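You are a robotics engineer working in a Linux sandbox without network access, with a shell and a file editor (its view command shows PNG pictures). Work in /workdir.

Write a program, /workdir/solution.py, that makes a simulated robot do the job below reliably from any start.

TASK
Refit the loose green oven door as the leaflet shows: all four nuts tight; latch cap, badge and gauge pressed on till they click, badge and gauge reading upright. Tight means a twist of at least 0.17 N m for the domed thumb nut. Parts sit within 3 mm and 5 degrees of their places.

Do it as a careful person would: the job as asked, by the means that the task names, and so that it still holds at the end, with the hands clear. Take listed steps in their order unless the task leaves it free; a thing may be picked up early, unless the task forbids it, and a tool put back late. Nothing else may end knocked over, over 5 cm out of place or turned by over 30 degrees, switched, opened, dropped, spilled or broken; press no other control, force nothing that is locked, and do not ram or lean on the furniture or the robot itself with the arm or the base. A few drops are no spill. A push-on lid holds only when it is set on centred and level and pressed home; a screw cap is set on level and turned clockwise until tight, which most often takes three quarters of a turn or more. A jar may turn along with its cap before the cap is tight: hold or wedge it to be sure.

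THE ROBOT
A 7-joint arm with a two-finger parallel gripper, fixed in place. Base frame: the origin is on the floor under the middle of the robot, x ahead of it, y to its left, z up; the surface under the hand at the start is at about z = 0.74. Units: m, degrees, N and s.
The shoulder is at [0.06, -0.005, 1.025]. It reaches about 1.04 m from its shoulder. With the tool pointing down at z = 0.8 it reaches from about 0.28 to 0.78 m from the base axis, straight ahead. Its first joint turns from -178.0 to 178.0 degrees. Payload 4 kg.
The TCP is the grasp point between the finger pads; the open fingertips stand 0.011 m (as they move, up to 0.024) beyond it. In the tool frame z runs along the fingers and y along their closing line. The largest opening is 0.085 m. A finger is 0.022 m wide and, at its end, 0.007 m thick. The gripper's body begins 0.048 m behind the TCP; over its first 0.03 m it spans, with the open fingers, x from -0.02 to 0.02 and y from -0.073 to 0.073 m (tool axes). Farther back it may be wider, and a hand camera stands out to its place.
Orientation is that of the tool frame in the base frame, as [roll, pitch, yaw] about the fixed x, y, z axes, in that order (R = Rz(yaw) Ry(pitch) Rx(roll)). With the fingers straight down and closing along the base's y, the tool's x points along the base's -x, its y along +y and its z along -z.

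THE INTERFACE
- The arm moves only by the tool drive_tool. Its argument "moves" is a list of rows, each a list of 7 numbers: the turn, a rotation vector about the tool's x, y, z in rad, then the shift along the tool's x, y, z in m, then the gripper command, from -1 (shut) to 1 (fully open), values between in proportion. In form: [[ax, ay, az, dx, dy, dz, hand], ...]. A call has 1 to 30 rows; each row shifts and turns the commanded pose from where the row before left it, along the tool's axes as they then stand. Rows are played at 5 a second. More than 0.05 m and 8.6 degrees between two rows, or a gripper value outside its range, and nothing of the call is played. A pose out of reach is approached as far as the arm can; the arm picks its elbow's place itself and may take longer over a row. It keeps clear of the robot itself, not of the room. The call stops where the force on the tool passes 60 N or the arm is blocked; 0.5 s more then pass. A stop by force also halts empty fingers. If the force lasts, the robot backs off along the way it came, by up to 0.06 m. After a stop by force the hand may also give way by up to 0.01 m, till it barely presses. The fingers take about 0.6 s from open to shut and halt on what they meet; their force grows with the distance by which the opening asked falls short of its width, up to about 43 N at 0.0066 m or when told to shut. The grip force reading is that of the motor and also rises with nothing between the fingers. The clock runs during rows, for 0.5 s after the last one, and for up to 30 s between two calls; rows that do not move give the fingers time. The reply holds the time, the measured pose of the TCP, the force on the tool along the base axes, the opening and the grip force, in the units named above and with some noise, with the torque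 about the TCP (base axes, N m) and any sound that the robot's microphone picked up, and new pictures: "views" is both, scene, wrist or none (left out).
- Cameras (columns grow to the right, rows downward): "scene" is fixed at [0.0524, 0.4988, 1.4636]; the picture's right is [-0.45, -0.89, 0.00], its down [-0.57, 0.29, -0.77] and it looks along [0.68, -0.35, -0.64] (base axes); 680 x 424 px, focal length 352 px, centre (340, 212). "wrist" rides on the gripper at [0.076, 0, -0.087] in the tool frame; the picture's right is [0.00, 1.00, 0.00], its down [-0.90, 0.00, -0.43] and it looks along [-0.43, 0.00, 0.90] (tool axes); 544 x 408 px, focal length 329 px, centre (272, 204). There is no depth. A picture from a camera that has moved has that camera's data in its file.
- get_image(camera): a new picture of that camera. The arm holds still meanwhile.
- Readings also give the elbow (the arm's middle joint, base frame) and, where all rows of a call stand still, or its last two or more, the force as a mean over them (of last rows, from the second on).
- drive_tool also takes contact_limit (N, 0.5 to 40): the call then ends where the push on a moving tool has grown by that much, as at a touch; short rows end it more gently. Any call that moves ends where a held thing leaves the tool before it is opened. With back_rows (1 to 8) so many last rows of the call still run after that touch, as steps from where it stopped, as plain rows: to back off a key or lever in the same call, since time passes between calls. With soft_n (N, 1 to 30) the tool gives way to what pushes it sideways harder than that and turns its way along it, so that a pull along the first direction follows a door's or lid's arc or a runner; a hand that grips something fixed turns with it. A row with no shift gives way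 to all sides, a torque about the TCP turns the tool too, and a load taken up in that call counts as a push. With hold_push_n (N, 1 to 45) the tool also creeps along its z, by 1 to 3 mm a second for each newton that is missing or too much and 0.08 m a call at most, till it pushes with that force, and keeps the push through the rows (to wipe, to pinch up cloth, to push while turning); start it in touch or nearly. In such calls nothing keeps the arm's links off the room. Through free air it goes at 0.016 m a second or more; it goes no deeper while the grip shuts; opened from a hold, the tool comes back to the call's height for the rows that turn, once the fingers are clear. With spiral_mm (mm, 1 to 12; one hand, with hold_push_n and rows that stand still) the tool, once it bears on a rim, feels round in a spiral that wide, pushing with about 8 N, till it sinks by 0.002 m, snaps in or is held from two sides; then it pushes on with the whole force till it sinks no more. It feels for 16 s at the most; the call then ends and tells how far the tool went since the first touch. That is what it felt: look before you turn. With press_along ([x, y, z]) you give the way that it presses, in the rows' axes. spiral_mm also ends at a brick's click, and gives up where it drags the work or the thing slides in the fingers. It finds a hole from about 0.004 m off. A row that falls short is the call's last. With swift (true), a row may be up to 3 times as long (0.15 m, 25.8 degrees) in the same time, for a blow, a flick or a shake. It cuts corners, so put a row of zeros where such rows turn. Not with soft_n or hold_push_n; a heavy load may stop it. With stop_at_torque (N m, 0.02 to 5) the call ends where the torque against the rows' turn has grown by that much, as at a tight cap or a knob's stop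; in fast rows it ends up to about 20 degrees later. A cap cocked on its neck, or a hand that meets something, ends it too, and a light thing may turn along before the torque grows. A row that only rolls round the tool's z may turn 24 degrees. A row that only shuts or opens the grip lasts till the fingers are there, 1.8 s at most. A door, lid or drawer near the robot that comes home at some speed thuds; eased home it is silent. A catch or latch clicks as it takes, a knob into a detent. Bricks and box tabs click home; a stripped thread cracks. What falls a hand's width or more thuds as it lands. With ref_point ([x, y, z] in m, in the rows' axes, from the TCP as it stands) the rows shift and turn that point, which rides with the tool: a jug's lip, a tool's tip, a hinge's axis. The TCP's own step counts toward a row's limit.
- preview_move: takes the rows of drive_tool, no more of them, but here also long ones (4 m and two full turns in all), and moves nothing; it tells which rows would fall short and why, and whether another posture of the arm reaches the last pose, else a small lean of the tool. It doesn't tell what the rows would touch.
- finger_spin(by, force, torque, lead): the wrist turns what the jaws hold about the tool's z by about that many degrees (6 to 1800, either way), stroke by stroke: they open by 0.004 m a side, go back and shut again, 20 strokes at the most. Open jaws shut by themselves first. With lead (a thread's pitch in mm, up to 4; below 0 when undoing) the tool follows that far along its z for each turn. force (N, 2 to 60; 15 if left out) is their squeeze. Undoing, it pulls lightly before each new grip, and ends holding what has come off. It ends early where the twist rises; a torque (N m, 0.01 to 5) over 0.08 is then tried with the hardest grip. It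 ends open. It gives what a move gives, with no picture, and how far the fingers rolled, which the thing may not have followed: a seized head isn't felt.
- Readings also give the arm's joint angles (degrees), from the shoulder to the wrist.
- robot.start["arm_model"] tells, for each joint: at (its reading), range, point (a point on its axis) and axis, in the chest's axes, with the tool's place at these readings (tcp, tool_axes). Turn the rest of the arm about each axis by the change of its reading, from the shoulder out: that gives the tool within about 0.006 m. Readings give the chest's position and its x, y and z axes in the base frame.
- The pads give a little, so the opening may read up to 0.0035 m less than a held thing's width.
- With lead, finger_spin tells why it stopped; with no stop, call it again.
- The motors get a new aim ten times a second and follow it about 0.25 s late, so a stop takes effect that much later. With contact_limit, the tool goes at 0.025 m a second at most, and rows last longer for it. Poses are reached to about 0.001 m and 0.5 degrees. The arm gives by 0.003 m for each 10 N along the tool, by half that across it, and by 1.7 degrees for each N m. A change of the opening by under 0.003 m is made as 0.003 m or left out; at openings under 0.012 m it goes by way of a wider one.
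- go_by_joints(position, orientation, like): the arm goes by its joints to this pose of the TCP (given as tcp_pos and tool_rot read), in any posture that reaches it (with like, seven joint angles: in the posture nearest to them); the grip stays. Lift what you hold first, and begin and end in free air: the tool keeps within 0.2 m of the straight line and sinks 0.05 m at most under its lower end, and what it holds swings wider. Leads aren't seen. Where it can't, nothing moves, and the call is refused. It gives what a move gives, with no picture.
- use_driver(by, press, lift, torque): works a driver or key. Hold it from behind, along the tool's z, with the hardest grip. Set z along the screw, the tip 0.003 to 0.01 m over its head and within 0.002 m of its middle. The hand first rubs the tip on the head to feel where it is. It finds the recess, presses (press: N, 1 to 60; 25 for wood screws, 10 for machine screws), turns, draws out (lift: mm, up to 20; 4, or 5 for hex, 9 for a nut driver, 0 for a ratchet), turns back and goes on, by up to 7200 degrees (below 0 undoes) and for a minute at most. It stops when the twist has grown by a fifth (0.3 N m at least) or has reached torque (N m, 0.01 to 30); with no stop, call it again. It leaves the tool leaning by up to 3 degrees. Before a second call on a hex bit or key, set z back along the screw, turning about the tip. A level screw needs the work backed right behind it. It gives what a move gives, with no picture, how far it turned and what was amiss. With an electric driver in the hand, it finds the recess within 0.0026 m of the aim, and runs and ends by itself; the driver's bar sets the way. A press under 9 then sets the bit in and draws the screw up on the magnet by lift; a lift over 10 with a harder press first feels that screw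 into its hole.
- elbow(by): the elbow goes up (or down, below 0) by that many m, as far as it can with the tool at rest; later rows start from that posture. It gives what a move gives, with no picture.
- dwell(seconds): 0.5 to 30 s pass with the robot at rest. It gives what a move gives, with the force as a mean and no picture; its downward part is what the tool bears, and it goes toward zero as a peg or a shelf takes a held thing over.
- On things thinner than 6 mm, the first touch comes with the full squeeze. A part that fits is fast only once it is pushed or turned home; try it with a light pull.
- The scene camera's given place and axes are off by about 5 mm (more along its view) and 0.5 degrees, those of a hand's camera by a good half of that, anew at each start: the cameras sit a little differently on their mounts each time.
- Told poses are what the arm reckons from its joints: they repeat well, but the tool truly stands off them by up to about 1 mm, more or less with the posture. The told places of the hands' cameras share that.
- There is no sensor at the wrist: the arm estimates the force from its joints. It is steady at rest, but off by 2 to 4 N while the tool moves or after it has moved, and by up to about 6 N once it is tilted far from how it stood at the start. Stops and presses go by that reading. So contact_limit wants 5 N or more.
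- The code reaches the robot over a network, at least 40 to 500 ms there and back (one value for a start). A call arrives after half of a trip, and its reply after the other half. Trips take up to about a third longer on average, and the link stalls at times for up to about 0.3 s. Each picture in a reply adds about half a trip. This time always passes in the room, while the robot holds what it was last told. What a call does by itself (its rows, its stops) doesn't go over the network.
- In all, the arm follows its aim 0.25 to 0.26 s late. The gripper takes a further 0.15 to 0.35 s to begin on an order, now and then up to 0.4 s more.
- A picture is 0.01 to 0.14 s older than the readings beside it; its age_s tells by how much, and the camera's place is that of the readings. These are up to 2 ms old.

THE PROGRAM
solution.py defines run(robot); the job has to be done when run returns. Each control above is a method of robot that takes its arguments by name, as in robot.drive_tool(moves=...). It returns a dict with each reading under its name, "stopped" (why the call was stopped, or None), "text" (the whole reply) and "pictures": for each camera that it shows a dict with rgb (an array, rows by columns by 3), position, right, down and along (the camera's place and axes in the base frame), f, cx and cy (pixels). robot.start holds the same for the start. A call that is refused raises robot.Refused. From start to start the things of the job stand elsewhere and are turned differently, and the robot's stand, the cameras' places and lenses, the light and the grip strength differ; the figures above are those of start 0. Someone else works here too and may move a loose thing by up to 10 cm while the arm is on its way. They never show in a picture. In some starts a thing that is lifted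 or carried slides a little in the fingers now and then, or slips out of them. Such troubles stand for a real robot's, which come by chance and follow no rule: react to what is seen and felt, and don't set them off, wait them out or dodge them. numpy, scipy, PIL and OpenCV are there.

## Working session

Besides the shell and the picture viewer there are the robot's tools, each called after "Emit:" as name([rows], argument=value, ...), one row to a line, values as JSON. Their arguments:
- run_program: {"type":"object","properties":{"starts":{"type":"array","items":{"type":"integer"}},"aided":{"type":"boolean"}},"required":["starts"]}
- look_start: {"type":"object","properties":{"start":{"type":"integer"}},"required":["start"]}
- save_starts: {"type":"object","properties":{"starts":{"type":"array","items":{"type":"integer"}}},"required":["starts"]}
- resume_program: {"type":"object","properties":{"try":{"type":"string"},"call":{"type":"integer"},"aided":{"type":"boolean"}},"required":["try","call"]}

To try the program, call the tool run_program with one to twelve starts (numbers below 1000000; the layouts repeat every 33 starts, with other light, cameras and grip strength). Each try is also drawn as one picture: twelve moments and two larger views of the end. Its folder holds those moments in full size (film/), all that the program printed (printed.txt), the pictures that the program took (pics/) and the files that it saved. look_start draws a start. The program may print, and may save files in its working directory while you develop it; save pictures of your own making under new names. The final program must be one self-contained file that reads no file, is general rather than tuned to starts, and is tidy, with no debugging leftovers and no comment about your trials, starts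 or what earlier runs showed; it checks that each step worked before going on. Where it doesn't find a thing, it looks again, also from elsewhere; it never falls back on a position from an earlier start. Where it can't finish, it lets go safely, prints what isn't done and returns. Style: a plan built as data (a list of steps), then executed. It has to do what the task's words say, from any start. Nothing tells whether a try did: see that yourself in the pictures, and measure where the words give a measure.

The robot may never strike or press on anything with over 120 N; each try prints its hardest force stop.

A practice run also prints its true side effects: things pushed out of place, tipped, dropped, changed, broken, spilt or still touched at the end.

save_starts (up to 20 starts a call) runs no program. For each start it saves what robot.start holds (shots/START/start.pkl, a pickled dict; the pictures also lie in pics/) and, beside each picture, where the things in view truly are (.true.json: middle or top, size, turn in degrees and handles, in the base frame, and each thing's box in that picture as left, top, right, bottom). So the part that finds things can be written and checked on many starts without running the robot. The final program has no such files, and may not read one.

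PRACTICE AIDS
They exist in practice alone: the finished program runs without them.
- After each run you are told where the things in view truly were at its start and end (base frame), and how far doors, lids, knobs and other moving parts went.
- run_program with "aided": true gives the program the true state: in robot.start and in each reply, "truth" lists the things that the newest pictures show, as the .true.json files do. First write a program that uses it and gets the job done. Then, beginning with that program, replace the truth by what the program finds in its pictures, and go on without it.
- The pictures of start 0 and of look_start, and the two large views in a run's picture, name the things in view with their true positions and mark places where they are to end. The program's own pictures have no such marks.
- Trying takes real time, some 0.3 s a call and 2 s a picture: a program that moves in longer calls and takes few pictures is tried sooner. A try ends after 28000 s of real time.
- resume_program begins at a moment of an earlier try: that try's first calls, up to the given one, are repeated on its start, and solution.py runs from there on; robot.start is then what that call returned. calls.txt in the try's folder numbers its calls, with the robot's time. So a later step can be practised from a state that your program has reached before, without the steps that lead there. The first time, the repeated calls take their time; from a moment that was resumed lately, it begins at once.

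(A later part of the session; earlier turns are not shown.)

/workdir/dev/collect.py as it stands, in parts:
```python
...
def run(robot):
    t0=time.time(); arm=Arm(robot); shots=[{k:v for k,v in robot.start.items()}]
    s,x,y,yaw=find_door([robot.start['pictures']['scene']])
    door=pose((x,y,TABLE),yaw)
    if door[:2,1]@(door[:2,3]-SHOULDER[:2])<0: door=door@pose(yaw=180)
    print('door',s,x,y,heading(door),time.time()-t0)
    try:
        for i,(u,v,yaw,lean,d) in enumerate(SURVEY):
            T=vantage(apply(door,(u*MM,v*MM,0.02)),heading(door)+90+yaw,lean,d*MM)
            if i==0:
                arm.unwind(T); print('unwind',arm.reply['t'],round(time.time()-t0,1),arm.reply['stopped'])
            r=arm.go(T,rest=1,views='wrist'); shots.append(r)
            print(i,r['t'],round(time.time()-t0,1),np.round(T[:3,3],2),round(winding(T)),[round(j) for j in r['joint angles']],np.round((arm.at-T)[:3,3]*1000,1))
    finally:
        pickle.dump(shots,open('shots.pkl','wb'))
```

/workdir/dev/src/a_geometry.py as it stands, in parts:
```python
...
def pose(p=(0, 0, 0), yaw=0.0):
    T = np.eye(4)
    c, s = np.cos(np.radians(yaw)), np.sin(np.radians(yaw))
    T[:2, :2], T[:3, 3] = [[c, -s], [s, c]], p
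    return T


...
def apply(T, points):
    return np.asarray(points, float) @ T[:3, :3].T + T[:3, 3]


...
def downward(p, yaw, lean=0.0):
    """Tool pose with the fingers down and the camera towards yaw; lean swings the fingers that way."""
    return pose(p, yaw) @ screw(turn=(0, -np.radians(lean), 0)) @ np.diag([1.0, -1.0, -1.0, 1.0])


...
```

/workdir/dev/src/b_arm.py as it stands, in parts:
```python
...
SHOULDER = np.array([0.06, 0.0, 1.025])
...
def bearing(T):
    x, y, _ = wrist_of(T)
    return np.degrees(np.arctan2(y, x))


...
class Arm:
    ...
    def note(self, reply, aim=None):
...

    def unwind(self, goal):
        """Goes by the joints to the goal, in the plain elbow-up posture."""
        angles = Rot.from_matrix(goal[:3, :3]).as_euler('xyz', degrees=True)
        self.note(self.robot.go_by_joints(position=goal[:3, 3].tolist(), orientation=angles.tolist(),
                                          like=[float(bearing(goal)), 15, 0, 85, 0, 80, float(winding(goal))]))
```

Emit:
run_program(starts=[0,1,4,6,7,13,15,32], aided=true)

```text
start 0: the program ran to its end; ended at 31 s after 12 calls; force stops 0; side effects: none; picture: runs/010_start0/film.png
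truly, at the start (base frame, m): hinge strap middle [0.69, -0.23, 0.751], turned -5.0 degrees; hinge strap middle [0.635, -0.298, 0.751], turned 180.0 degrees; handle pillar middle [0.664, 0.422, 0.753], turned -58.0 degrees; handle pillar middle [0.6, 0.249, 0.753], turned 4.0 degrees; handle bar middle [0.719, 0.275, 0.745], turned -10.0 degrees; latch bush middle [0.459, 0.195, 0.744], turned -121.0 degrees; latch bar middle [0.675, 0.342, 0.757], turned 13.0 degrees; domed thumb nut middle [0.524, -0.233, 0.749], turned -4.0 degrees; domed thumb nut middle [0.674, -0.375, 0.749], turned -114.0 degrees; domed thumb nut middle [0.455, -0.078, 0.749], turned -13.0 degrees; domed thumb nut middle [0.448, -0.277, 0.749], turned 170.0 degrees; latch cap middle [0.608, 0.447, 0.747], turned 7.0 degrees; name badge middle [0.473, 0.401, 0.745], turned -76.0 degrees; heat gauge middle [0.427, 0.276, 0.749], turned -66.0 degrees; loose oven door middle [0.625, 0.02, 0.78], turned -90.0 degrees; model hotplate lid middle [0.53, -0.41, 0.746], turned -88.0 degrees
truly, at the end (base frame, m): hinge strap middle [0.69, -0.23, 0.751], turned -5.0 degrees; hinge strap middle [0.635, -0.298, 0.751], turned 180.0 degrees; handle pillar middle [0.664, 0.422, 0.753], turned -58.0 degrees; handle pillar middle [0.6, 0.249, 0.753], turned 4.0 degrees; handle bar middle [0.719, 0.275, 0.745], turned -10.0 degrees; latch bush middle [0.459, 0.195, 0.744], turned -121.0 degrees; latch bar middle [0.675, 0.342, 0.757], turned 13.0 degrees; domed thumb nut middle [0.524, -0.233, 0.749], turned -4.0 degrees; domed thumb nut middle [0.674, -0.375, 0.749], turned -114.0 degrees; domed thumb nut middle [0.455, -0.078, 0.749], turned -13.0 degrees; domed thumb nut middle [0.448, -0.277,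 0.749], turned 170.0 degrees; latch cap middle [0.608, 0.447, 0.747], turned 7.0 degrees; name badge middle [0.473, 0.401, 0.745], turned -76.0 degrees; heat gauge middle [0.427, 0.276, 0.749], turned -66.0 degrees; leaflet middle [0.884, -0.057, 0.873], turned -89.0 degrees; model wallpaper wall middle [0.766, -0.515, 0.843], turned -90.0 degrees
door 0.8115426 0.6160000000000009 0.03200000000000092 -87.0 0.1857762336730957
unwind 7.9 13.2 None
0 9.2 16.5 [0.53 0.03 1.05] 0 [-12, 11, -18, 96, 6, 55, -5] [-0.4  0.5  0.7]
1 12.1 21.5 [0.75 0.33 0.99] 26 [17, 58, -25, 29, 16, 74, 20] [ 0.4  0.4 -1.3]
2 14.0 25.1 [0.63 0.35 1.  ] 58 [11, 50, -38, 48, 15, 76, 46] [ 0.3 -0.5 -0.1]
3 15.7 28.9 [0.49 0.29 0.99] 89 [-3, 40, -50, 77, 12, 70, 71] [-0.2  0.1 -0.9]
4 17.6 32.3 [0.57 0.12 0.89] 108 [-18, 49, -46, 77, 20, 67, 88] [ 0.  -0.9 -0.8]
5 20.1 36.9 [0.5  0.08 0.9 ] 39 [-18, 24, -29, 111, 5, 35, 31] [ 0.5 -0.4 -0.1]
6 22.8 41.9 [ 0.63 -0.03  0.89] -27 [3, 35, 4, 89, 6, 42, -30] [ 0.5  0.1 -0.6]
7 25.8 47.2 [ 0.52 -0.07  0.89] -108 [20, 35, 30, 93, -2, 58, -100] [ 0.   0.5 -0.4]
8 27.6 51.0 [ 0.52 -0.24  0.99] -90 [2, 33, 33, 79, 1, 70, -81] [0.8 0.2 0.4]
9 29.1 54.5 [ 0.66 -0.29  1.  ] -59 [-10, 46, 23, 50, -2, 76, -52] [-0.1 -0.   0.2]
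10 31.0 58.6 [ 0.78 -0.25  0.99] -26 [-13, 55, 13, 32, -3, 72, -24] [ 0.6 -0.1 -0.5]

start 1: the program ran to its end; ended at 32 s after 12 calls; force stops 0; side effects: none; picture: runs/010_start1/film.png
truly, at the start (base frame, m): hinge strap middle [0.408, -0.333, 0.751], turned 126.0 degrees; hinge strap middle [0.605, -0.298, 0.751], turned 17.0 degrees; handle pillar middle [0.344, 0.278, 0.753], turned -140.0 degrees; handle pillar middle [0.293, 0.268, 0.753], turned 150.0 degrees; handle bar middle [0.549, 0.226, 0.745], turned -171.0 degrees; latch bush middle [0.292, 0.223, 0.744], turned -121.0 degrees; latch bar middle [0.526, 0.283, 0.757], turned 0.0 degrees; domed thumb nut middle [0.3, -0.123, 0.749], turned -50.0 degrees; domed thumb nut middle [0.491, -0.268, 0.749], turned -9.0 degrees; domed thumb nut middle [0.632, -0.406, 0.749], turned 69.0 degrees; latch cap middle [0.415, 0.293, 0.747], turned -110.0 degrees; name badge middle [0.708, 0.289, 0.745], turned 109.0 degrees; heat gauge middle [0.291, 0.006, 0.749], turned -60.0 degrees; loose oven door middle [0.475, -0.03, 0.78], turned -90.0 degrees; leaflet middle [0.735, -0.02, 0.873], turned -89.0 degrees
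truly, at the end (base frame, m): hinge strap middle [0.408, -0.333, 0.751], turned 126.0 degrees; hinge strap middle [0.605, -0.298, 0.751], turned 17.0 degrees; handle pillar middle [0.344, 0.278, 0.753], turned -140.0 degrees; handle pillar middle [0.293, 0.268, 0.753], turned 150.0 degrees; handle bar middle [0.549, 0.226, 0.745], turned -171.0 degrees; latch bush middle [0.292, 0.223, 0.744], turned -121.0 degrees; latch bar middle [0.526, 0.283, 0.757], turned 0.0 degrees; domed thumb nut middle [0.3, -0.123, 0.749], turned -50.0 degrees; domed thumb nut middle [0.491, -0.268, 0.749], turned -9.0 degrees; domed thumb nut middle [0.632, -0.406, 0.749], turned 69.0 degrees; latch cap middle [0.415, 0.293, 0.747], turned -110.0 degrees; name badge middle [0.708, 0.289, 0.745], turned 109.0 degrees; heat gauge middle [0.291, 0.006, 0.749], turned -60.0 degrees; model wallpaper wall middle [0.616, -0.565, 0.843], turned -90.0 degrees; model tile panel middle [0.571, -0.565, 0.81], turned -90.0 degrees; model hotplate lid middle [0.45, -0.46, 0.746], turned -87.0 degrees
door 0.88354844 0.46400000000000075 -0.03199999999999914 -90.0 0.4110407829284668
unwind 7.9 14.8 None
0 8.9 17.8 [ 0.38 -0.03  1.05] 8 [-36, -10, -21, 117, -10, 56, 18] [-0.2  0.5  0.1]
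1 11.9 23.7 [0.63 0.27 0.99] 23 [2, 40, -38, 70, 22, 60, 7] [-0.7  0.1  0.3]
2 13.8 27.7 [0.49 0.29 1.  ] 55 [-9, 34, -56, 87, 18, 59, 34] [-0.5 -0.6  1.1]
3 15.6 32.2 [0.35 0.24 0.99] 86 [-29, 29, -76, 106, 14, 59, 60] [-0.4 -0.3 -0.3]
4 17.5 35.9 [0.43 0.06 0.89] 112 [-45, 42, -68, 109, 28, 57, 77] [-0.2 -1.   0.1]
5 20.3 40.8 [0.35 0.02 0.9 ] 47 [-64, 12, -64, 135, 2, 29, 39] [ 0.6 -0.4 -0. ]
6 23.1 46.0 [ 0.48 -0.1   0.89] -21 [-23, 20, -16, 117, 22, 31, -40] [ 0.4  0.1 -0.1]
7 26.2 51.8 [ 0.37 -0.12  0.89] -102 [-4, 18, 5, 121, 18, 46, -114] [ 0.1  0.6 -0. ]
8 28.2 55.8 [ 0.35 -0.3   0.99] -77 [-23, 15, 13, 102, 16, 59, -82] [ 0.1 -0.1  0. ]
9 30.0 59.6 [ 0.49 -0.35  1.  ] -48 [-30, 28, 3, 82, 14, 60, -53] [ 1.   0.5 -0.3]
10 31.9 63.6 [ 0.63 -0.33  0.99] -17 [-31, 39, -7, 63, 12, 61, -23] [ 1.2  0.7 -0.1]

start 4: the program ran to its end; ended at 33 s after 12 calls; force stops 0; side effects: none; picture: runs/010_start4/film.png
truly, at the start (base frame, m): hinge strap middle [0.547, -0.277, 0.751], turned 14.0 degrees; hinge strap middle [0.689, -0.387, 0.751], turned -176.0 degrees; handle pillar middle [0.398, 0.054, 0.753], turned 56.0 degrees; handle pillar middle [0.478, 0.378, 0.753], turned -39.0 degrees; handle bar middle [0.536, 0.212, 0.745], turned -179.0 degrees; latch bush middle [0.528, 0.27, 0.744], turned -7.0 degrees; latch bar middle [0.7, 0.232, 0.757], turned 29.0 degrees; domed thumb nut middle [0.54, -0.386, 0.749], turned -107.0 degrees; domed thumb nut middle [0.398, -0.205, 0.749], turned -29.0 degrees; domed thumb nut middle [0.49, -0.402, 0.749], turned 173.0 degrees; domed thumb nut middle [0.39, -0.152, 0.749], turned 33.0 degrees; latch cap middle [0.652, 0.357, 0.747], turned -119.0 degrees; name badge middle [0.826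, 0.364, 0.745], turned 118.0 degrees; heat gauge middle [0.471, 0.313, 0.749], turned -119.0 degrees; model hotplate lid middle [0.48, -0.46, 0.746], turned -88.0 degrees; model hotplate lid middle [0.55, -0.46, 0.746], turned -87.0 degrees
truly, at the end (base frame, m): hinge strap middle [0.547, -0.277, 0.751], turned 14.0 degrees; hinge strap middle [0.689, -0.387, 0.751], turned -176.0 degrees; handle pillar middle [0.398, 0.054, 0.753], turned 56.0 degrees; handle pillar middle [0.478, 0.378, 0.753], turned -39.0 degrees; handle bar middle [0.536, 0.212, 0.745], turned -179.0 degrees; latch bush middle [0.528, 0.27, 0.744], turned -7.0 degrees; latch bar middle [0.7, 0.232, 0.757], turned 29.0 degrees; domed thumb nut middle [0.54, -0.386, 0.749], turned -107.0 degrees; domed thumb nut middle [0.398, -0.205, 0.749], turned -29.0 degrees; domed thumb nut middle [0.49, -0.402, 0.749], turned 173.0 degrees; domed thumb nut middle [0.39, -0.152, 0.749], turned 33.0 degrees; latch cap middle [0.652, 0.357, 0.747], turned -119.0 degrees; name badge middle [0.826, 0.364, 0.745], turned 118.0 degrees; heat gauge middle [0.471, 0.313, 0.749], turned -119.0 degrees; model wallpaper wall middle [0.716, -0.565, 0.843], turned -90.0 degrees; model tile panel middle [0.671, -0.565, 0.81], turned -90.0 degrees
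door 0.86842656 0.5760000000000008 -0.023999999999999133 -90.0 0.35036373138427734
unwind 8.2 13.5 None
0 9.3 16.7 [ 0.49 -0.02  1.05] 4 [-3, 5, 1, 103, -2, 54, 5] [-0.7  0.5 -0.9]
1 12.3 22.8 [0.74 0.27 0.99] 26 [16, 54, -8, 34, -2, 76, 25] [ 0.4  0.5 -0.1]
2 14.3 26.6 [0.61 0.3  1.  ] 59 [11, 39, -20, 63, -2, 68, 55] [-0.6 -0.5  0.3]
3 16.1 31.2 [0.47 0.24 0.99] 91 [-1, 28, -32, 87, -4, 66, 85] [-0.3  0.1  0.4]
4 18.3 35.3 [0.54 0.07 0.89] 111 [-17, 39, -27, 88, 2, 61, 104] [-0.8 -0.7 -0. ]
5 21.1 40.4 [0.46 0.03 0.9 ] 43 [-13, 17, -12, 119, -12, 33, 51] [-0.8 -0.3 -0. ]
6 23.9 45.6 [ 0.59 -0.09  0.89] -24 [6, 31, 20, 98, -8, 38, -16] [ 0.1 -0.8  0.1]
7 27.2 51.3 [ 0.48 -0.12  0.89] -105 [27, 36, 50, 102, -15, 55, -84] [0.  0.7 0.4]
8 29.3 55.5 [ 0.47 -0.29  0.99] -85 [7, 33, 52, 86, -9, 66, -68] [-0.   0.1 -0.5]
9 31.1 59.0 [ 0.61 -0.34  1.  ] -55 [-8, 44, 38, 59, -14, 71, -42] [ 0.1 -0.  -0.7]
10 33.1 62.8 [ 0.74 -0.32  0.99] -23 [-17, 58, 26, 26, -17, 81, -17] [ 0.7  0.1 -0.1]

start 6: the program ran to its end; ended at 31 s after 12 calls; force stops 0; side effects: none; picture: runs/010_start6/film.png
truly, at the start (base frame, m): hinge strap middle [0.571, 0.193, 0.751], turned -144.0 degrees; hinge strap middle [0.721, 0.211, 0.751], turned -126.0 degrees; handle pillar middle [0.067, 0.533, 0.753], turned -73.0 degrees; handle pillar middle [0.135, 0.433, 0.753], turned 153.0 degrees; handle bar middle [0.205, 0.509, 0.745], turned -128.0 degrees; latch bush middle [0.15, 0.684, 0.744], turned 26.0 degrees; latch bar middle [0.215, 0.632, 0.757], turned 46.0 degrees; domed thumb nut middle [0.553, -0.041, 0.749], turned 164.0 degrees; domed thumb nut middle [0.665, 0.248, 0.749], turned -108.0 degrees; domed thumb nut middle [0.529, 0.034, 0.749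], turned 151.0 degrees; domed thumb nut middle [0.571, 0.089, 0.749], turned 21.0 degrees; latch cap middle [0.291, 0.207, 0.747], turned -167.0 degrees; name badge middle [0.298, 0.717, 0.745], turned -41.0 degrees; heat gauge middle [0.249, 0.816, 0.749], turned -100.0 degrees; model hotplate lid middle [0.629, -0.021, 0.746], turned -43.0 degrees; model hotplate lid middle [0.679, 0.028, 0.746], turned -42.0 degrees
truly, at the end (base frame, m): hinge strap middle [0.571, 0.193, 0.751], turned -144.0 degrees; hinge strap middle [0.721, 0.211, 0.751], turned -126.0 degrees; handle pillar middle [0.067, 0.533, 0.753], turned -73.0 degrees; handle pillar middle [0.135, 0.433, 0.753], turned 153.0 degrees; handle bar middle [0.205, 0.509, 0.745], turned -128.0 degrees; latch bush middle [0.15, 0.684, 0.744], turned 26.0 degrees; latch bar middle [0.215, 0.632, 0.757], turned 46.0 degrees; domed thumb nut middle [0.553, -0.041, 0.749], turned 164.0 degrees; domed thumb nut middle [0.665, 0.248, 0.749], turned -108.0 degrees; domed thumb nut middle [0.529, 0.034, 0.749], turned 151.0 degrees; domed thumb nut middle [0.571, 0.089, 0.749], turned 21.0 degrees; latch cap middle [0.291, 0.207, 0.747], turned -167.0 degrees; name badge middle [0.298, 0.717, 0.745], turned -41.0 degrees; heat gauge middle [0.249, 0.816, 0.749], turned -100.0 degrees; model wallpaper wall middle [0.87, 0.071, 0.843], turned -45.0 degrees; model tile panel middle [0.839, 0.039, 0.81], turned -45.0 degrees
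door 0.9042302 0.3920000000000007 0.3520000000000012 -45.0 0.3574051856994629
unwind 8.0 13.7 None
0 9.0 16.6 [0.33 0.29 1.05] -3 [37, 1, -11, 107, 2, 54, -3] [ 0.   0.1 -0.2]
1 11.8 22.4 [0.3  0.68 0.99] 22 [60, 51, -22, 42, 12, 72, 16] [-0.6  0.2  1.6]
2 13.6 25.9 [0.19 0.6  1.  ] 54 [53, 40, -36, 66, 10, 66, 42] [-0.5 -0.1  1.3]
3 15.2 30.1 [0.12 0.46 0.99] 85 [38, 31, -50, 90, 7, 63, 70] [-0.1  0.   0.3]
4 17.1 33.7 [0.3  0.39 0.89] 106 [21, 40, -45, 94, 15, 58, 88] [-0.1  0.5  0.1]
5 19.8 38.5 [0.27 0.31 0.9 ] 36 [23, 16, -30, 124, -2, 30, 35] [ 0.2 -0.   0.5]
6 22.4 43.1 [0.45 0.31 0.89] -28 [47, 27, 5, 104, 8, 36, -34] [ 0.9  0.5 -0.2]
7 25.4 48.7 [0.39 0.22 0.89] -110 [68, 28, 33, 108, 0, 52, -102] [0.2 1.  0.4]
8 27.4 52.8 [0.5  0.08 0.99] -88 [49, 24, 37, 94, 4, 63, -81] [0.8 0.2 0.3]
9 28.9 56.0 [0.64 0.15 1.  ] -57 [36, 35, 26, 71, 0, 65, -50] [ 0.2  0.7 -0.1]
10 30.9 60.0 [0.72 0.26 0.99] -25 [29, 48, 13, 47, -3, 70, -21] [ 0.3  1.  -0.6]

start 7: the program crashed; ended at 0 s after 1 calls; force stops 0; side effects: none; picture: runs/010_start7/film.png
truly, at the start (base frame, m): hinge strap middle [0.484, -0.267, 0.751], turned 3.0 degrees; hinge strap middle [0.448, -0.4, 0.751], turned 5.0 degrees; handle pillar middle [0.345, 0.266, 0.753], turned -15.0 degrees; handle pillar middle [0.285, 0.252, 0.753], turned 146.0 degrees; handle bar middle [0.398, 0.311, 0.745], turned -99.0 degrees; latch bush middle [0.276, 0.201, 0.744], turned 100.0 degrees; latch bar middle [0.498, 0.233, 0.757], turned 38.0 degrees; domed thumb nut middle [0.302, -0.272, 0.749], turned -153.0 degrees; domed thumb nut middle [0.343, -0.379, 0.749], turned -70.0 degrees; domed thumb nut middle [0.305, -0.323, 0.749], turned 150.0 degrees; domed thumb nut middle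 [0.593, -0.382, 0.749], turned 73.0 degrees; latch cap middle [0.254, -0.047, 0.747], turned 161.0 degrees; name badge middle [0.698, 0.305, 0.745], turned -20.0 degrees; heat gauge middle [0.245, 0.114, 0.749], turned -159.0 degrees; model hotplate lid middle [0.33, -0.46, 0.746], turned -88.0 degrees; model hotplate lid middle [0.4, -0.46, 0.746], turned -87.0 degrees
truly, at the end (base frame, m): hinge strap middle [0.484, -0.267, 0.751], turned 3.0 degrees; hinge strap middle [0.448, -0.4, 0.751], turned 5.0 degrees; handle pillar middle [0.345, 0.266, 0.753], turned -15.0 degrees; handle pillar middle [0.285, 0.252, 0.753], turned 146.0 degrees; handle bar middle [0.398, 0.311, 0.745], turned -99.0 degrees; latch bush middle [0.276, 0.201, 0.744], turned 100.0 degrees; latch bar middle [0.498, 0.233, 0.757], turned 38.0 degrees; domed thumb nut middle [0.302, -0.272, 0.749], turned -153.0 degrees; domed thumb nut middle [0.343, -0.379, 0.749], turned -70.0 degrees; domed thumb nut middle [0.305, -0.323, 0.749], turned 150.0 degrees; domed thumb nut middle [0.593, -0.382, 0.749], turned 73.0 degrees; latch cap middle [0.254, -0.047, 0.747], turned 161.0 degrees; name badge middle [0.698, 0.305, 0.745], turned -20.0 degrees; heat gauge middle [0.245, 0.114, 0.749], turned -159.0 degrees; model hotplate lid middle [0.33, -0.46, 0.746], turned -88.0 degrees; model hotplate lid middle [0.4, -0.46, 0.746], turned -87.0 degrees
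door 0.8837961 0.4160000000000007 -0.015999999999999126 -90.0 0.4146435260772705
Traceback (most recent call last):
  File "solution.py", line 230, in run
    arm.unwind(T); print('unwind',arm.reply['t'],round(time.time()-t0,1),arm.reply['stopped'])
    ~~~~~~~~~~^^^
  File "solution.py", line 190, in unwind
    self.note(self.robot.go_by_joints(position=goal[:3, 3].tolist(), orientation=angles.tolist(),
              ~~~~~~~~~~~~~~~~~~~~~~~^^^^^^^^^^^^^^^^^^^^^^^^^^^^^^^^^^^^^^^^^^^^^^^^^^^^^^^^^^^^
Refused: it found no way there; nothing moved

start 13: the program ran to its end; ended at 33 s after 12 calls; force stops 0; side effects: none; picture: runs/010_start13/film.png
truly, at the start (base frame, m): hinge strap middle [0.697, 0.274, 0.751], turned 37.0 degrees; hinge strap middle [0.79, 0.249, 0.751], turned 44.0 degrees; handle pillar middle [0.275, 0.73, 0.753], turned -158.0 degrees; handle pillar middle [0.136, 0.644, 0.753], turned 19.0 degrees; handle bar middle [0.279, 0.603, 0.745], turned 43.0 degrees; latch bush middle [0.173, 0.485, 0.744], turned 70.0 degrees; latch bar middle [0.201, 0.668, 0.757], turned -48.0 degrees; domed thumb nut middle [0.608, -0.004, 0.749], turned -175.0 degrees; domed thumb nut middle [0.511, 0.058, 0.749], turned -125.0 degrees; domed thumb nut middle [0.382, 0.181, 0.749], turned -4.0 degrees; domed thumb nut middle [0.639, 0.057, 0.749], turned 12.0 degrees; latch cap middle [0.169, 0.549, 0.747], turned -54.0 degrees; name badge middle [0.343, 0.767, 0.745], turned 169.0 degrees; heat gauge middle [0.05, 0.535, 0.749], turned -22.0 degrees; loose oven door middle [0.428, 0.385, 0.78], turned -45.0 degrees
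truly, at the end (base frame, m): hinge strap middle [0.697, 0.274, 0.751], turned 37.0 degrees; hinge strap middle [0.79, 0.249, 0.751], turned 44.0 degrees; handle pillar middle [0.275, 0.73, 0.753], turned -158.0 degrees; handle pillar middle [0.136, 0.644, 0.753], turned 19.0 degrees; handle bar middle [0.279, 0.603, 0.745], turned 43.0 degrees; latch bush middle [0.173, 0.485, 0.744], turned 70.0 degrees; latch bar middle [0.201, 0.668, 0.757], turned -48.0 degrees; domed thumb nut middle [0.608, -0.004, 0.749], turned -175.0 degrees; domed thumb nut middle [0.511, 0.058, 0.749], turned -125.0 degrees; domed thumb nut middle [0.382, 0.181, 0.749], turned -4.0 degrees; domed thumb nut middle [0.639, 0.057, 0.749], turned 12.0 degrees; latch cap middle [0.169, 0.549, 0.747], turned -54.0 degrees; name badge middle [0.343, 0.767, 0.745], turned 169.0 degrees; heat gauge middle [0.05, 0.535, 0.749], turned -22.0 degrees; model wallpaper wall middle [0.906, 0.106, 0.843], turned -45.0 degrees; model tile panel middle [0.874, 0.075, 0.81], turned -45.0 degrees
door 0.93745446 0.4240000000000007 0.39200000000000124 -45.0 0.24628233909606934
unwind 8.2 13.5 None
0 9.3 16.3 [0.36 0.33 1.05] -3 [38, 8, -11, 100, 4, 54, -6] [ 0.   0.  -0.3]
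1 12.3 22.0 [0.33 0.72 0.99] 24 [62, 58, -21, 28, 12, 76, 19] [-1.3  0.2  1.2]
2 14.4 25.5 [0.22 0.64 1.  ] 56 [56, 46, -32, 53, 10, 73, 46] [-0.5 -0.2  0.9]
3 16.2 29.4 [0.16 0.5  0.99] 87 [42, 36, -47, 80, 9, 68, 71] [-0.6 -0.5  0.6]
4 18.2 33.3 [0.33 0.43 0.89] 106 [25, 45, -43, 83, 16, 63, 89] [ 0.6 -0.4 -0.1]
5 21.0 38.6 [0.3  0.35 0.9 ] 36 [28, 21, -26, 115, 2, 33, 32] [-0.3  0.2  1.3]
6 23.8 43.7 [0.48 0.35 0.89] -29 [49, 32, 7, 94, 5, 41, -31] [-0.1  0.1  0.1]
7 27.2 49.5 [0.42 0.26 0.89] -110 [68, 34, 35, 98, -5, 57, -100] [-0.3  0.3 -0.4]
8 29.2 53.5 [0.54 0.12 0.99] -91 [49, 30, 38, 85, 0, 68, -81] [ 0.2  0.1 -0.2]
9 31.0 57.7 [0.67 0.19 1.  ] -59 [36, 42, 26, 58, -3, 72, -52] [ 0.4  0.2 -0.4]
10 33.0 61.9 [0.75 0.3  0.99] -27 [29, 59, 15, 24, -6, 82, -23] [ 0.2  0.2 -0.5]

start 15: the program crashed; ended at 1 s after 1 calls; force stops 0; side effects: none; picture: runs/010_start15/film.png
truly, at the start (base frame, m): hinge strap middle [0.395, -0.315, 0.751], turned 3.0 degrees; hinge strap middle [0.487, -0.404, 0.751], turned 7.0 degrees; handle pillar middle [0.243, -0.088, 0.753], turned 84.0 degrees; handle pillar middle [0.487, 0.319, 0.753], turned -31.0 degrees; handle bar middle [0.501, 0.17, 0.745], turned -1.0 degrees; latch bush middle [0.256, 0.103, 0.744], turned 92.0 degrees; latch bar middle [0.561, 0.236, 0.757], turned 15.0 degrees; domed thumb nut middle [0.525, -0.335, 0.749], turned -42.0 degrees; domed thumb nut middle [0.24, -0.316, 0.749], turned -104.0 degrees; domed thumb nut middle [0.359, -0.422, 0.749], turned 97.0 degrees; domed thumb nut middle [0.39, -0.464, 0.749], turned -176.0 degrees; latch cap middle [0.239, -0.041, 0.747], turned 124.0 degrees; name badge middle [0.278, 0.178, 0.745], turned -160.0 degrees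; heat gauge middle [0.338, 0.321, 0.749], turned 168.0 degrees; loose oven door middle [0.425, -0.08, 0.78], turned -90.0 degrees; leaflet middle [0.694, -0.053, 0.873], turned -89.0 degrees
truly, at the end (base frame, m): hinge strap middle [0.395, -0.315, 0.751], turned 3.0 degrees; hinge strap middle [0.487, -0.404, 0.751], turned 7.0 degrees; handle pillar middle [0.243, -0.088, 0.753], turned 84.0 degrees; handle pillar middle [0.487, 0.319, 0.753], turned -31.0 degrees; handle bar middle [0.501, 0.17, 0.745], turned -1.0 degrees; latch bush middle [0.256, 0.103, 0.744], turned 92.0 degrees; latch bar middle [0.561, 0.236, 0.757], turned 15.0 degrees; domed thumb nut middle [0.525, -0.335, 0.749], turned -42.0 degrees; domed thumb nut middle [0.24, -0.316, 0.749], turned -104.0 degrees; domed thumb nut middle [0.359, -0.422, 0.749], turned 97.0 degrees; domed thumb nut middle [0.39, -0.464, 0.749], turned -176.0 degrees; latch cap middle [0.239, -0.041, 0.747], turned 124.0 degrees; name badge middle [0.278, 0.178, 0.745], turned -160.0 degrees; heat gauge middle [0.338, 0.321, 0.749], turned 168.0 degrees; loose oven door middle [0.425, -0.08, 0.78], turned -90.0 degrees; leaflet middle [0.694, -0.053, 0.873], turned -89.0 degrees
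door 0.92115647 0.4160000000000007 -0.1039999999999992 -90.0 0.3556854724884033
Traceback (most recent call last):
  File "solution.py", line 230, in run
    arm.unwind(T); print('unwind',arm.reply['t'],round(time.time()-t0,1),arm.reply['stopped'])
    ~~~~~~~~~~^^^
  File "solution.py", line 190, in unwind
    self.note(self.robot.go_by_joints(position=goal[:3, 3].tolist(), orientation=angles.tolist(),
              ~~~~~~~~~~~~~~~~~~~~~~~^^^^^^^^^^^^^^^^^^^^^^^^^^^^^^^^^^^^^^^^^^^^^^^^^^^^^^^^^^^^
Refused: it found no way there; nothing moved

start 32: the program ran to its end; ended at 29 s after 12 calls; force stops 0; side effects: none; picture: runs/010_start32/film.png
truly, at the start (base frame, m): hinge strap middle [0.554, 0.362, 0.751], turned 47.0 degrees; hinge strap middle [0.697, 0.435, 0.751], turned -8.0 degrees; handle pillar middle [0.242, 0.299, 0.753], turned 66.0 degrees; handle pillar middle [0.046, 0.617, 0.753], turned -75.0 degrees; handle bar middle [0.183, 0.698, 0.745], turned -152.0 degrees; latch bush middle [0.058, 0.674, 0.744], turned 84.0 degrees; latch bar middle [0.113, 0.475, 0.757], turned 136.0 degrees; domed thumb nut middle [0.284, 0.273, 0.749], turned 30.0 degrees; domed thumb nut middle [0.517, 0.227, 0.749], turned -59.0 degrees; domed thumb nut middle [0.354, 0.21, 0.749], turned 155.0 degrees; domed thumb nut middle [0.59, 0.313, 0.749], turned -145.0 degrees; name badge middle [0.109, 0.813, 0.745], turned -4.0 degrees; heat gauge middle [-0.068, 0.617, 0.749], turned 80.0 degrees; loose oven door middle [0.322, 0.491, 0.78], turned -45.0 degrees
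truly, at the end (base frame, m): hinge strap middle [0.554, 0.362, 0.751], turned 47.0 degrees; hinge strap middle [0.697, 0.435, 0.751], turned -8.0 degrees; handle pillar middle [0.242, 0.299, 0.753], turned 66.0 degrees; handle bar middle [0.183, 0.698, 0.745], turned -152.0 degrees; latch bar middle [0.113, 0.475, 0.757], turned 136.0 degrees; domed thumb nut middle [0.284, 0.273, 0.749], turned 30.0 degrees; domed thumb nut middle [0.517, 0.227, 0.749], turned -59.0 degrees; domed thumb nut middle [0.354, 0.21, 0.749], turned 155.0 degrees; domed thumb nut middle [0.59, 0.313, 0.749], turned -145.0 degrees; name badge middle [0.109, 0.813, 0.745], turned -4.0 degrees; model wallpaper wall middle [0.8, 0.212, 0.843], turned -45.0 degrees; model tile panel middle [0.768, 0.181, 0.81], turned -45.0 degrees; model hotplate lid middle [0.608, 0.17, 0.746], turned -42.0 degrees; slotted panel stand middle [0.783, 0.196, 0.752], turned -45.0 degrees; model range middle [0.728, 0.113, 0.778], turned -45.0 degrees; model unit carcass middle [0.636, 0.088, 0.776], turned -42.0 degrees
door 0.8922798 0.3120000000000006 0.4560000000000013 -45.0 0.25362586975097656
unwind 6.9 12.0 None
0 7.9 14.6 [0.25 0.4  1.05] -24 [55, 8, -15, 100, 11, 56, -30] [ 0.1 -0.7  0.6]
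1 10.8 20.1 [0.22 0.77 0.99] 13 [72, 60, -26, 24, 21, 75, 8] [ 0.4  0.  -0. ]
2 12.6 23.5 [0.11 0.7  1.  ] 44 [70, 53, -36, 40, 18, 77, 34] [0.5 0.3 0.5]
3 14.2 27.1 [0.04 0.57 0.99] 73 [57, 42, -50, 72, 17, 68, 54] [-0.4 -0.1 -0.2]
4 15.9 30.4 [0.22 0.5  0.89] 92 [37, 46, -48, 85, 21, 60, 71] [ 0.  -0.2 -0.4]
5 18.5 35.1 [0.19 0.41 0.9 ] 15 [49, 21, -26, 115, 11, 31, 4] [0.  0.3 1.2]
6 21.1 40.0 [0.37 0.42 0.89] -45 [63, 30, 5, 98, 12, 41, -52] [ 0.2 -0.6 -0.1]
7 24.1 45.2 [0.31 0.32 0.89] -126 [80, 31, 27, 101, 0, 59, -120] [-0.6  0.1 -0. ]
8 25.9 48.8 [0.42 0.19 0.99] -105 [64, 21, 32, 96, 7, 68, -100] [ 0.1 -0.5  0.4]
9 27.5 52.3 [0.56 0.25 1.  ] -71 [50, 32, 24, 76, 5, 67, -67] [ 0.   0.2 -0. ]
10 29.3 56.4 [0.64 0.36 0.99] -37 [41, 45, 11, 52, 2, 69, -35] [-0.5  0.3 -0.4]
```

```bash
cd /workdir; sed -n '30,50p' tmp/load.txt; for d in runs/010_*; do echo $d $(stat -c %y $d/solution.py $d/printed.txt | cut -c12-19) $(tail -1 $d/printed.txt | cut -c1-20); done
```

```text
top - 01:24:13 up  2:22,  0 users,  load average: 0.34, 0.13, 0.04
 2346 agent     20   0  410716 101512  49792 S   9.8   2.5   0:00.82 python3.13
  440 root      20   0   23336  17824   5640 S   4.9   0.4   0:35.26 python3.13
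 2088 root      20   0       0      0      0 I   4.9   0.0   0:00.59 kdamond.0
    1 root      10 -10   70384  16896  10128 S   0.0   0.4   0:22.56 process_a+
    2 root      20   0       0      0      0 S   0.0   0.0   0:00.00 kthreadd
01:24:28
top - 01:24:28 up  2:23,  0 users,  load average: 0.42, 0.16, 0.05
 2391 agent     20   0   18552  14660   8740 S   4.9   0.4   0:00.08 python3.13
    1 root      10 -10   75612  20888  10128 S   0.0   0.5   0:22.85 process_a+
    2 root      20   0       0      0      0 S   0.0   0.0   0:00.00 kthreadd
    3 root      20   0       0      0      0 S   0.0   0.0   0:00.00 pool_work+
    4 root       0 -20       0      0      0 I   0.0   0.0   0:00.00 kworker/R+
01:24:43
top - 01:24:43 up  2:23,  0 users,  load average: 0.30, 0.15, 0.05
    1 root      10 -10   72420  18148  10128 S   0.0   0.4   0:23.00 process_a+
    2 root      20   0       0      0      0 S   0.0   0.0   0:00.00 kthreadd
    3 root      20   0       0      0      0 S   0.0   0.0   0:00.00 pool_work+
    4 root       0 -20       0      0      0 I   0.0   0.0   0:00.00 kworker/R+
    5 root       0 -20       0      0      0 I   0.0   0.0   0:00.00 kworker/R+
01:24:58
runs/010_start0 01:24:15 01:25:15 10 31.0 58.6 [ 0.78
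runs/010_start1 01:23:52 01:24:58 10 31.9 63.6 [ 0.63
runs/010_start13 01:24:13 01:25:16 10 33.0 61.9 [0.75 0
runs/010_start15 01:24:15 01:24:17 Refused: it found no
runs/010_start32 01:24:16 01:25:13 10 29.3 56.4 [0.64 0
runs/010_start4 01:23:53 01:24:58 10 33.1 62.8 [ 0.74
runs/010_start6 01:23:53 01:24:55 10 30.9 60.0 [0.72 0
runs/010_start7 01:23:53 01:23:56 Refused: it found no
```

```bash
cd /workdir/dev; python3 - <<'EOF'
s=open('src/b_arm.py').read()
a=s.index("    def unwind")
s=s[:a]+'''    def unwind(self, towards):
        """Takes up the plain elbow-up posture, high over the table and facing that way."""
        for radius, height, aside in ((0.42, 1.04, 0), (0.50, 1.02, 0), (0.42, 1.10, 25), (0.42, 1.10, -25)):
            yaw = float(towards + aside)
            goal = downward(apply(pose((*SHOULDER[:2], height), yaw), (radius, 0, 0)), yaw, 10)
            angles = Rot.from_matrix(goal[:3, :3]).as_euler('xyz', degrees=True)
            try:
                return self.note(self.robot.go_by_joints(position=goal[:3, 3].tolist(), orientation=angles.tolist(),
                                                         like=[yaw, 15, 0, 90, 0, 65, 0]))
            except self.robot.Refused:
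                continue


'''
open('src/b_arm.py','w').write(s)
s=open('collect.py').read()
s=s.replace("arm.unwind(T); print('unwind',arm.reply['t'],round(time.time()-t0,1),arm.reply['stopped'])","print('unwind',arm.unwind(bearing(downward(door[:3,3],0))) is not None,arm.reply['t'],np.round(arm.at[:3,3],2),[round(j) for j in arm.reply['joint angles']])")
s=s.replace("            print(i,r['t']","            if i==10: print(i,r['t']").replace("    print('door'","    #")
open('collect.py','w').write(s)
EOF
cat src/a_geometry.py src/b_arm.py collect.py > ../solution.py
```

```text
(no output)
```

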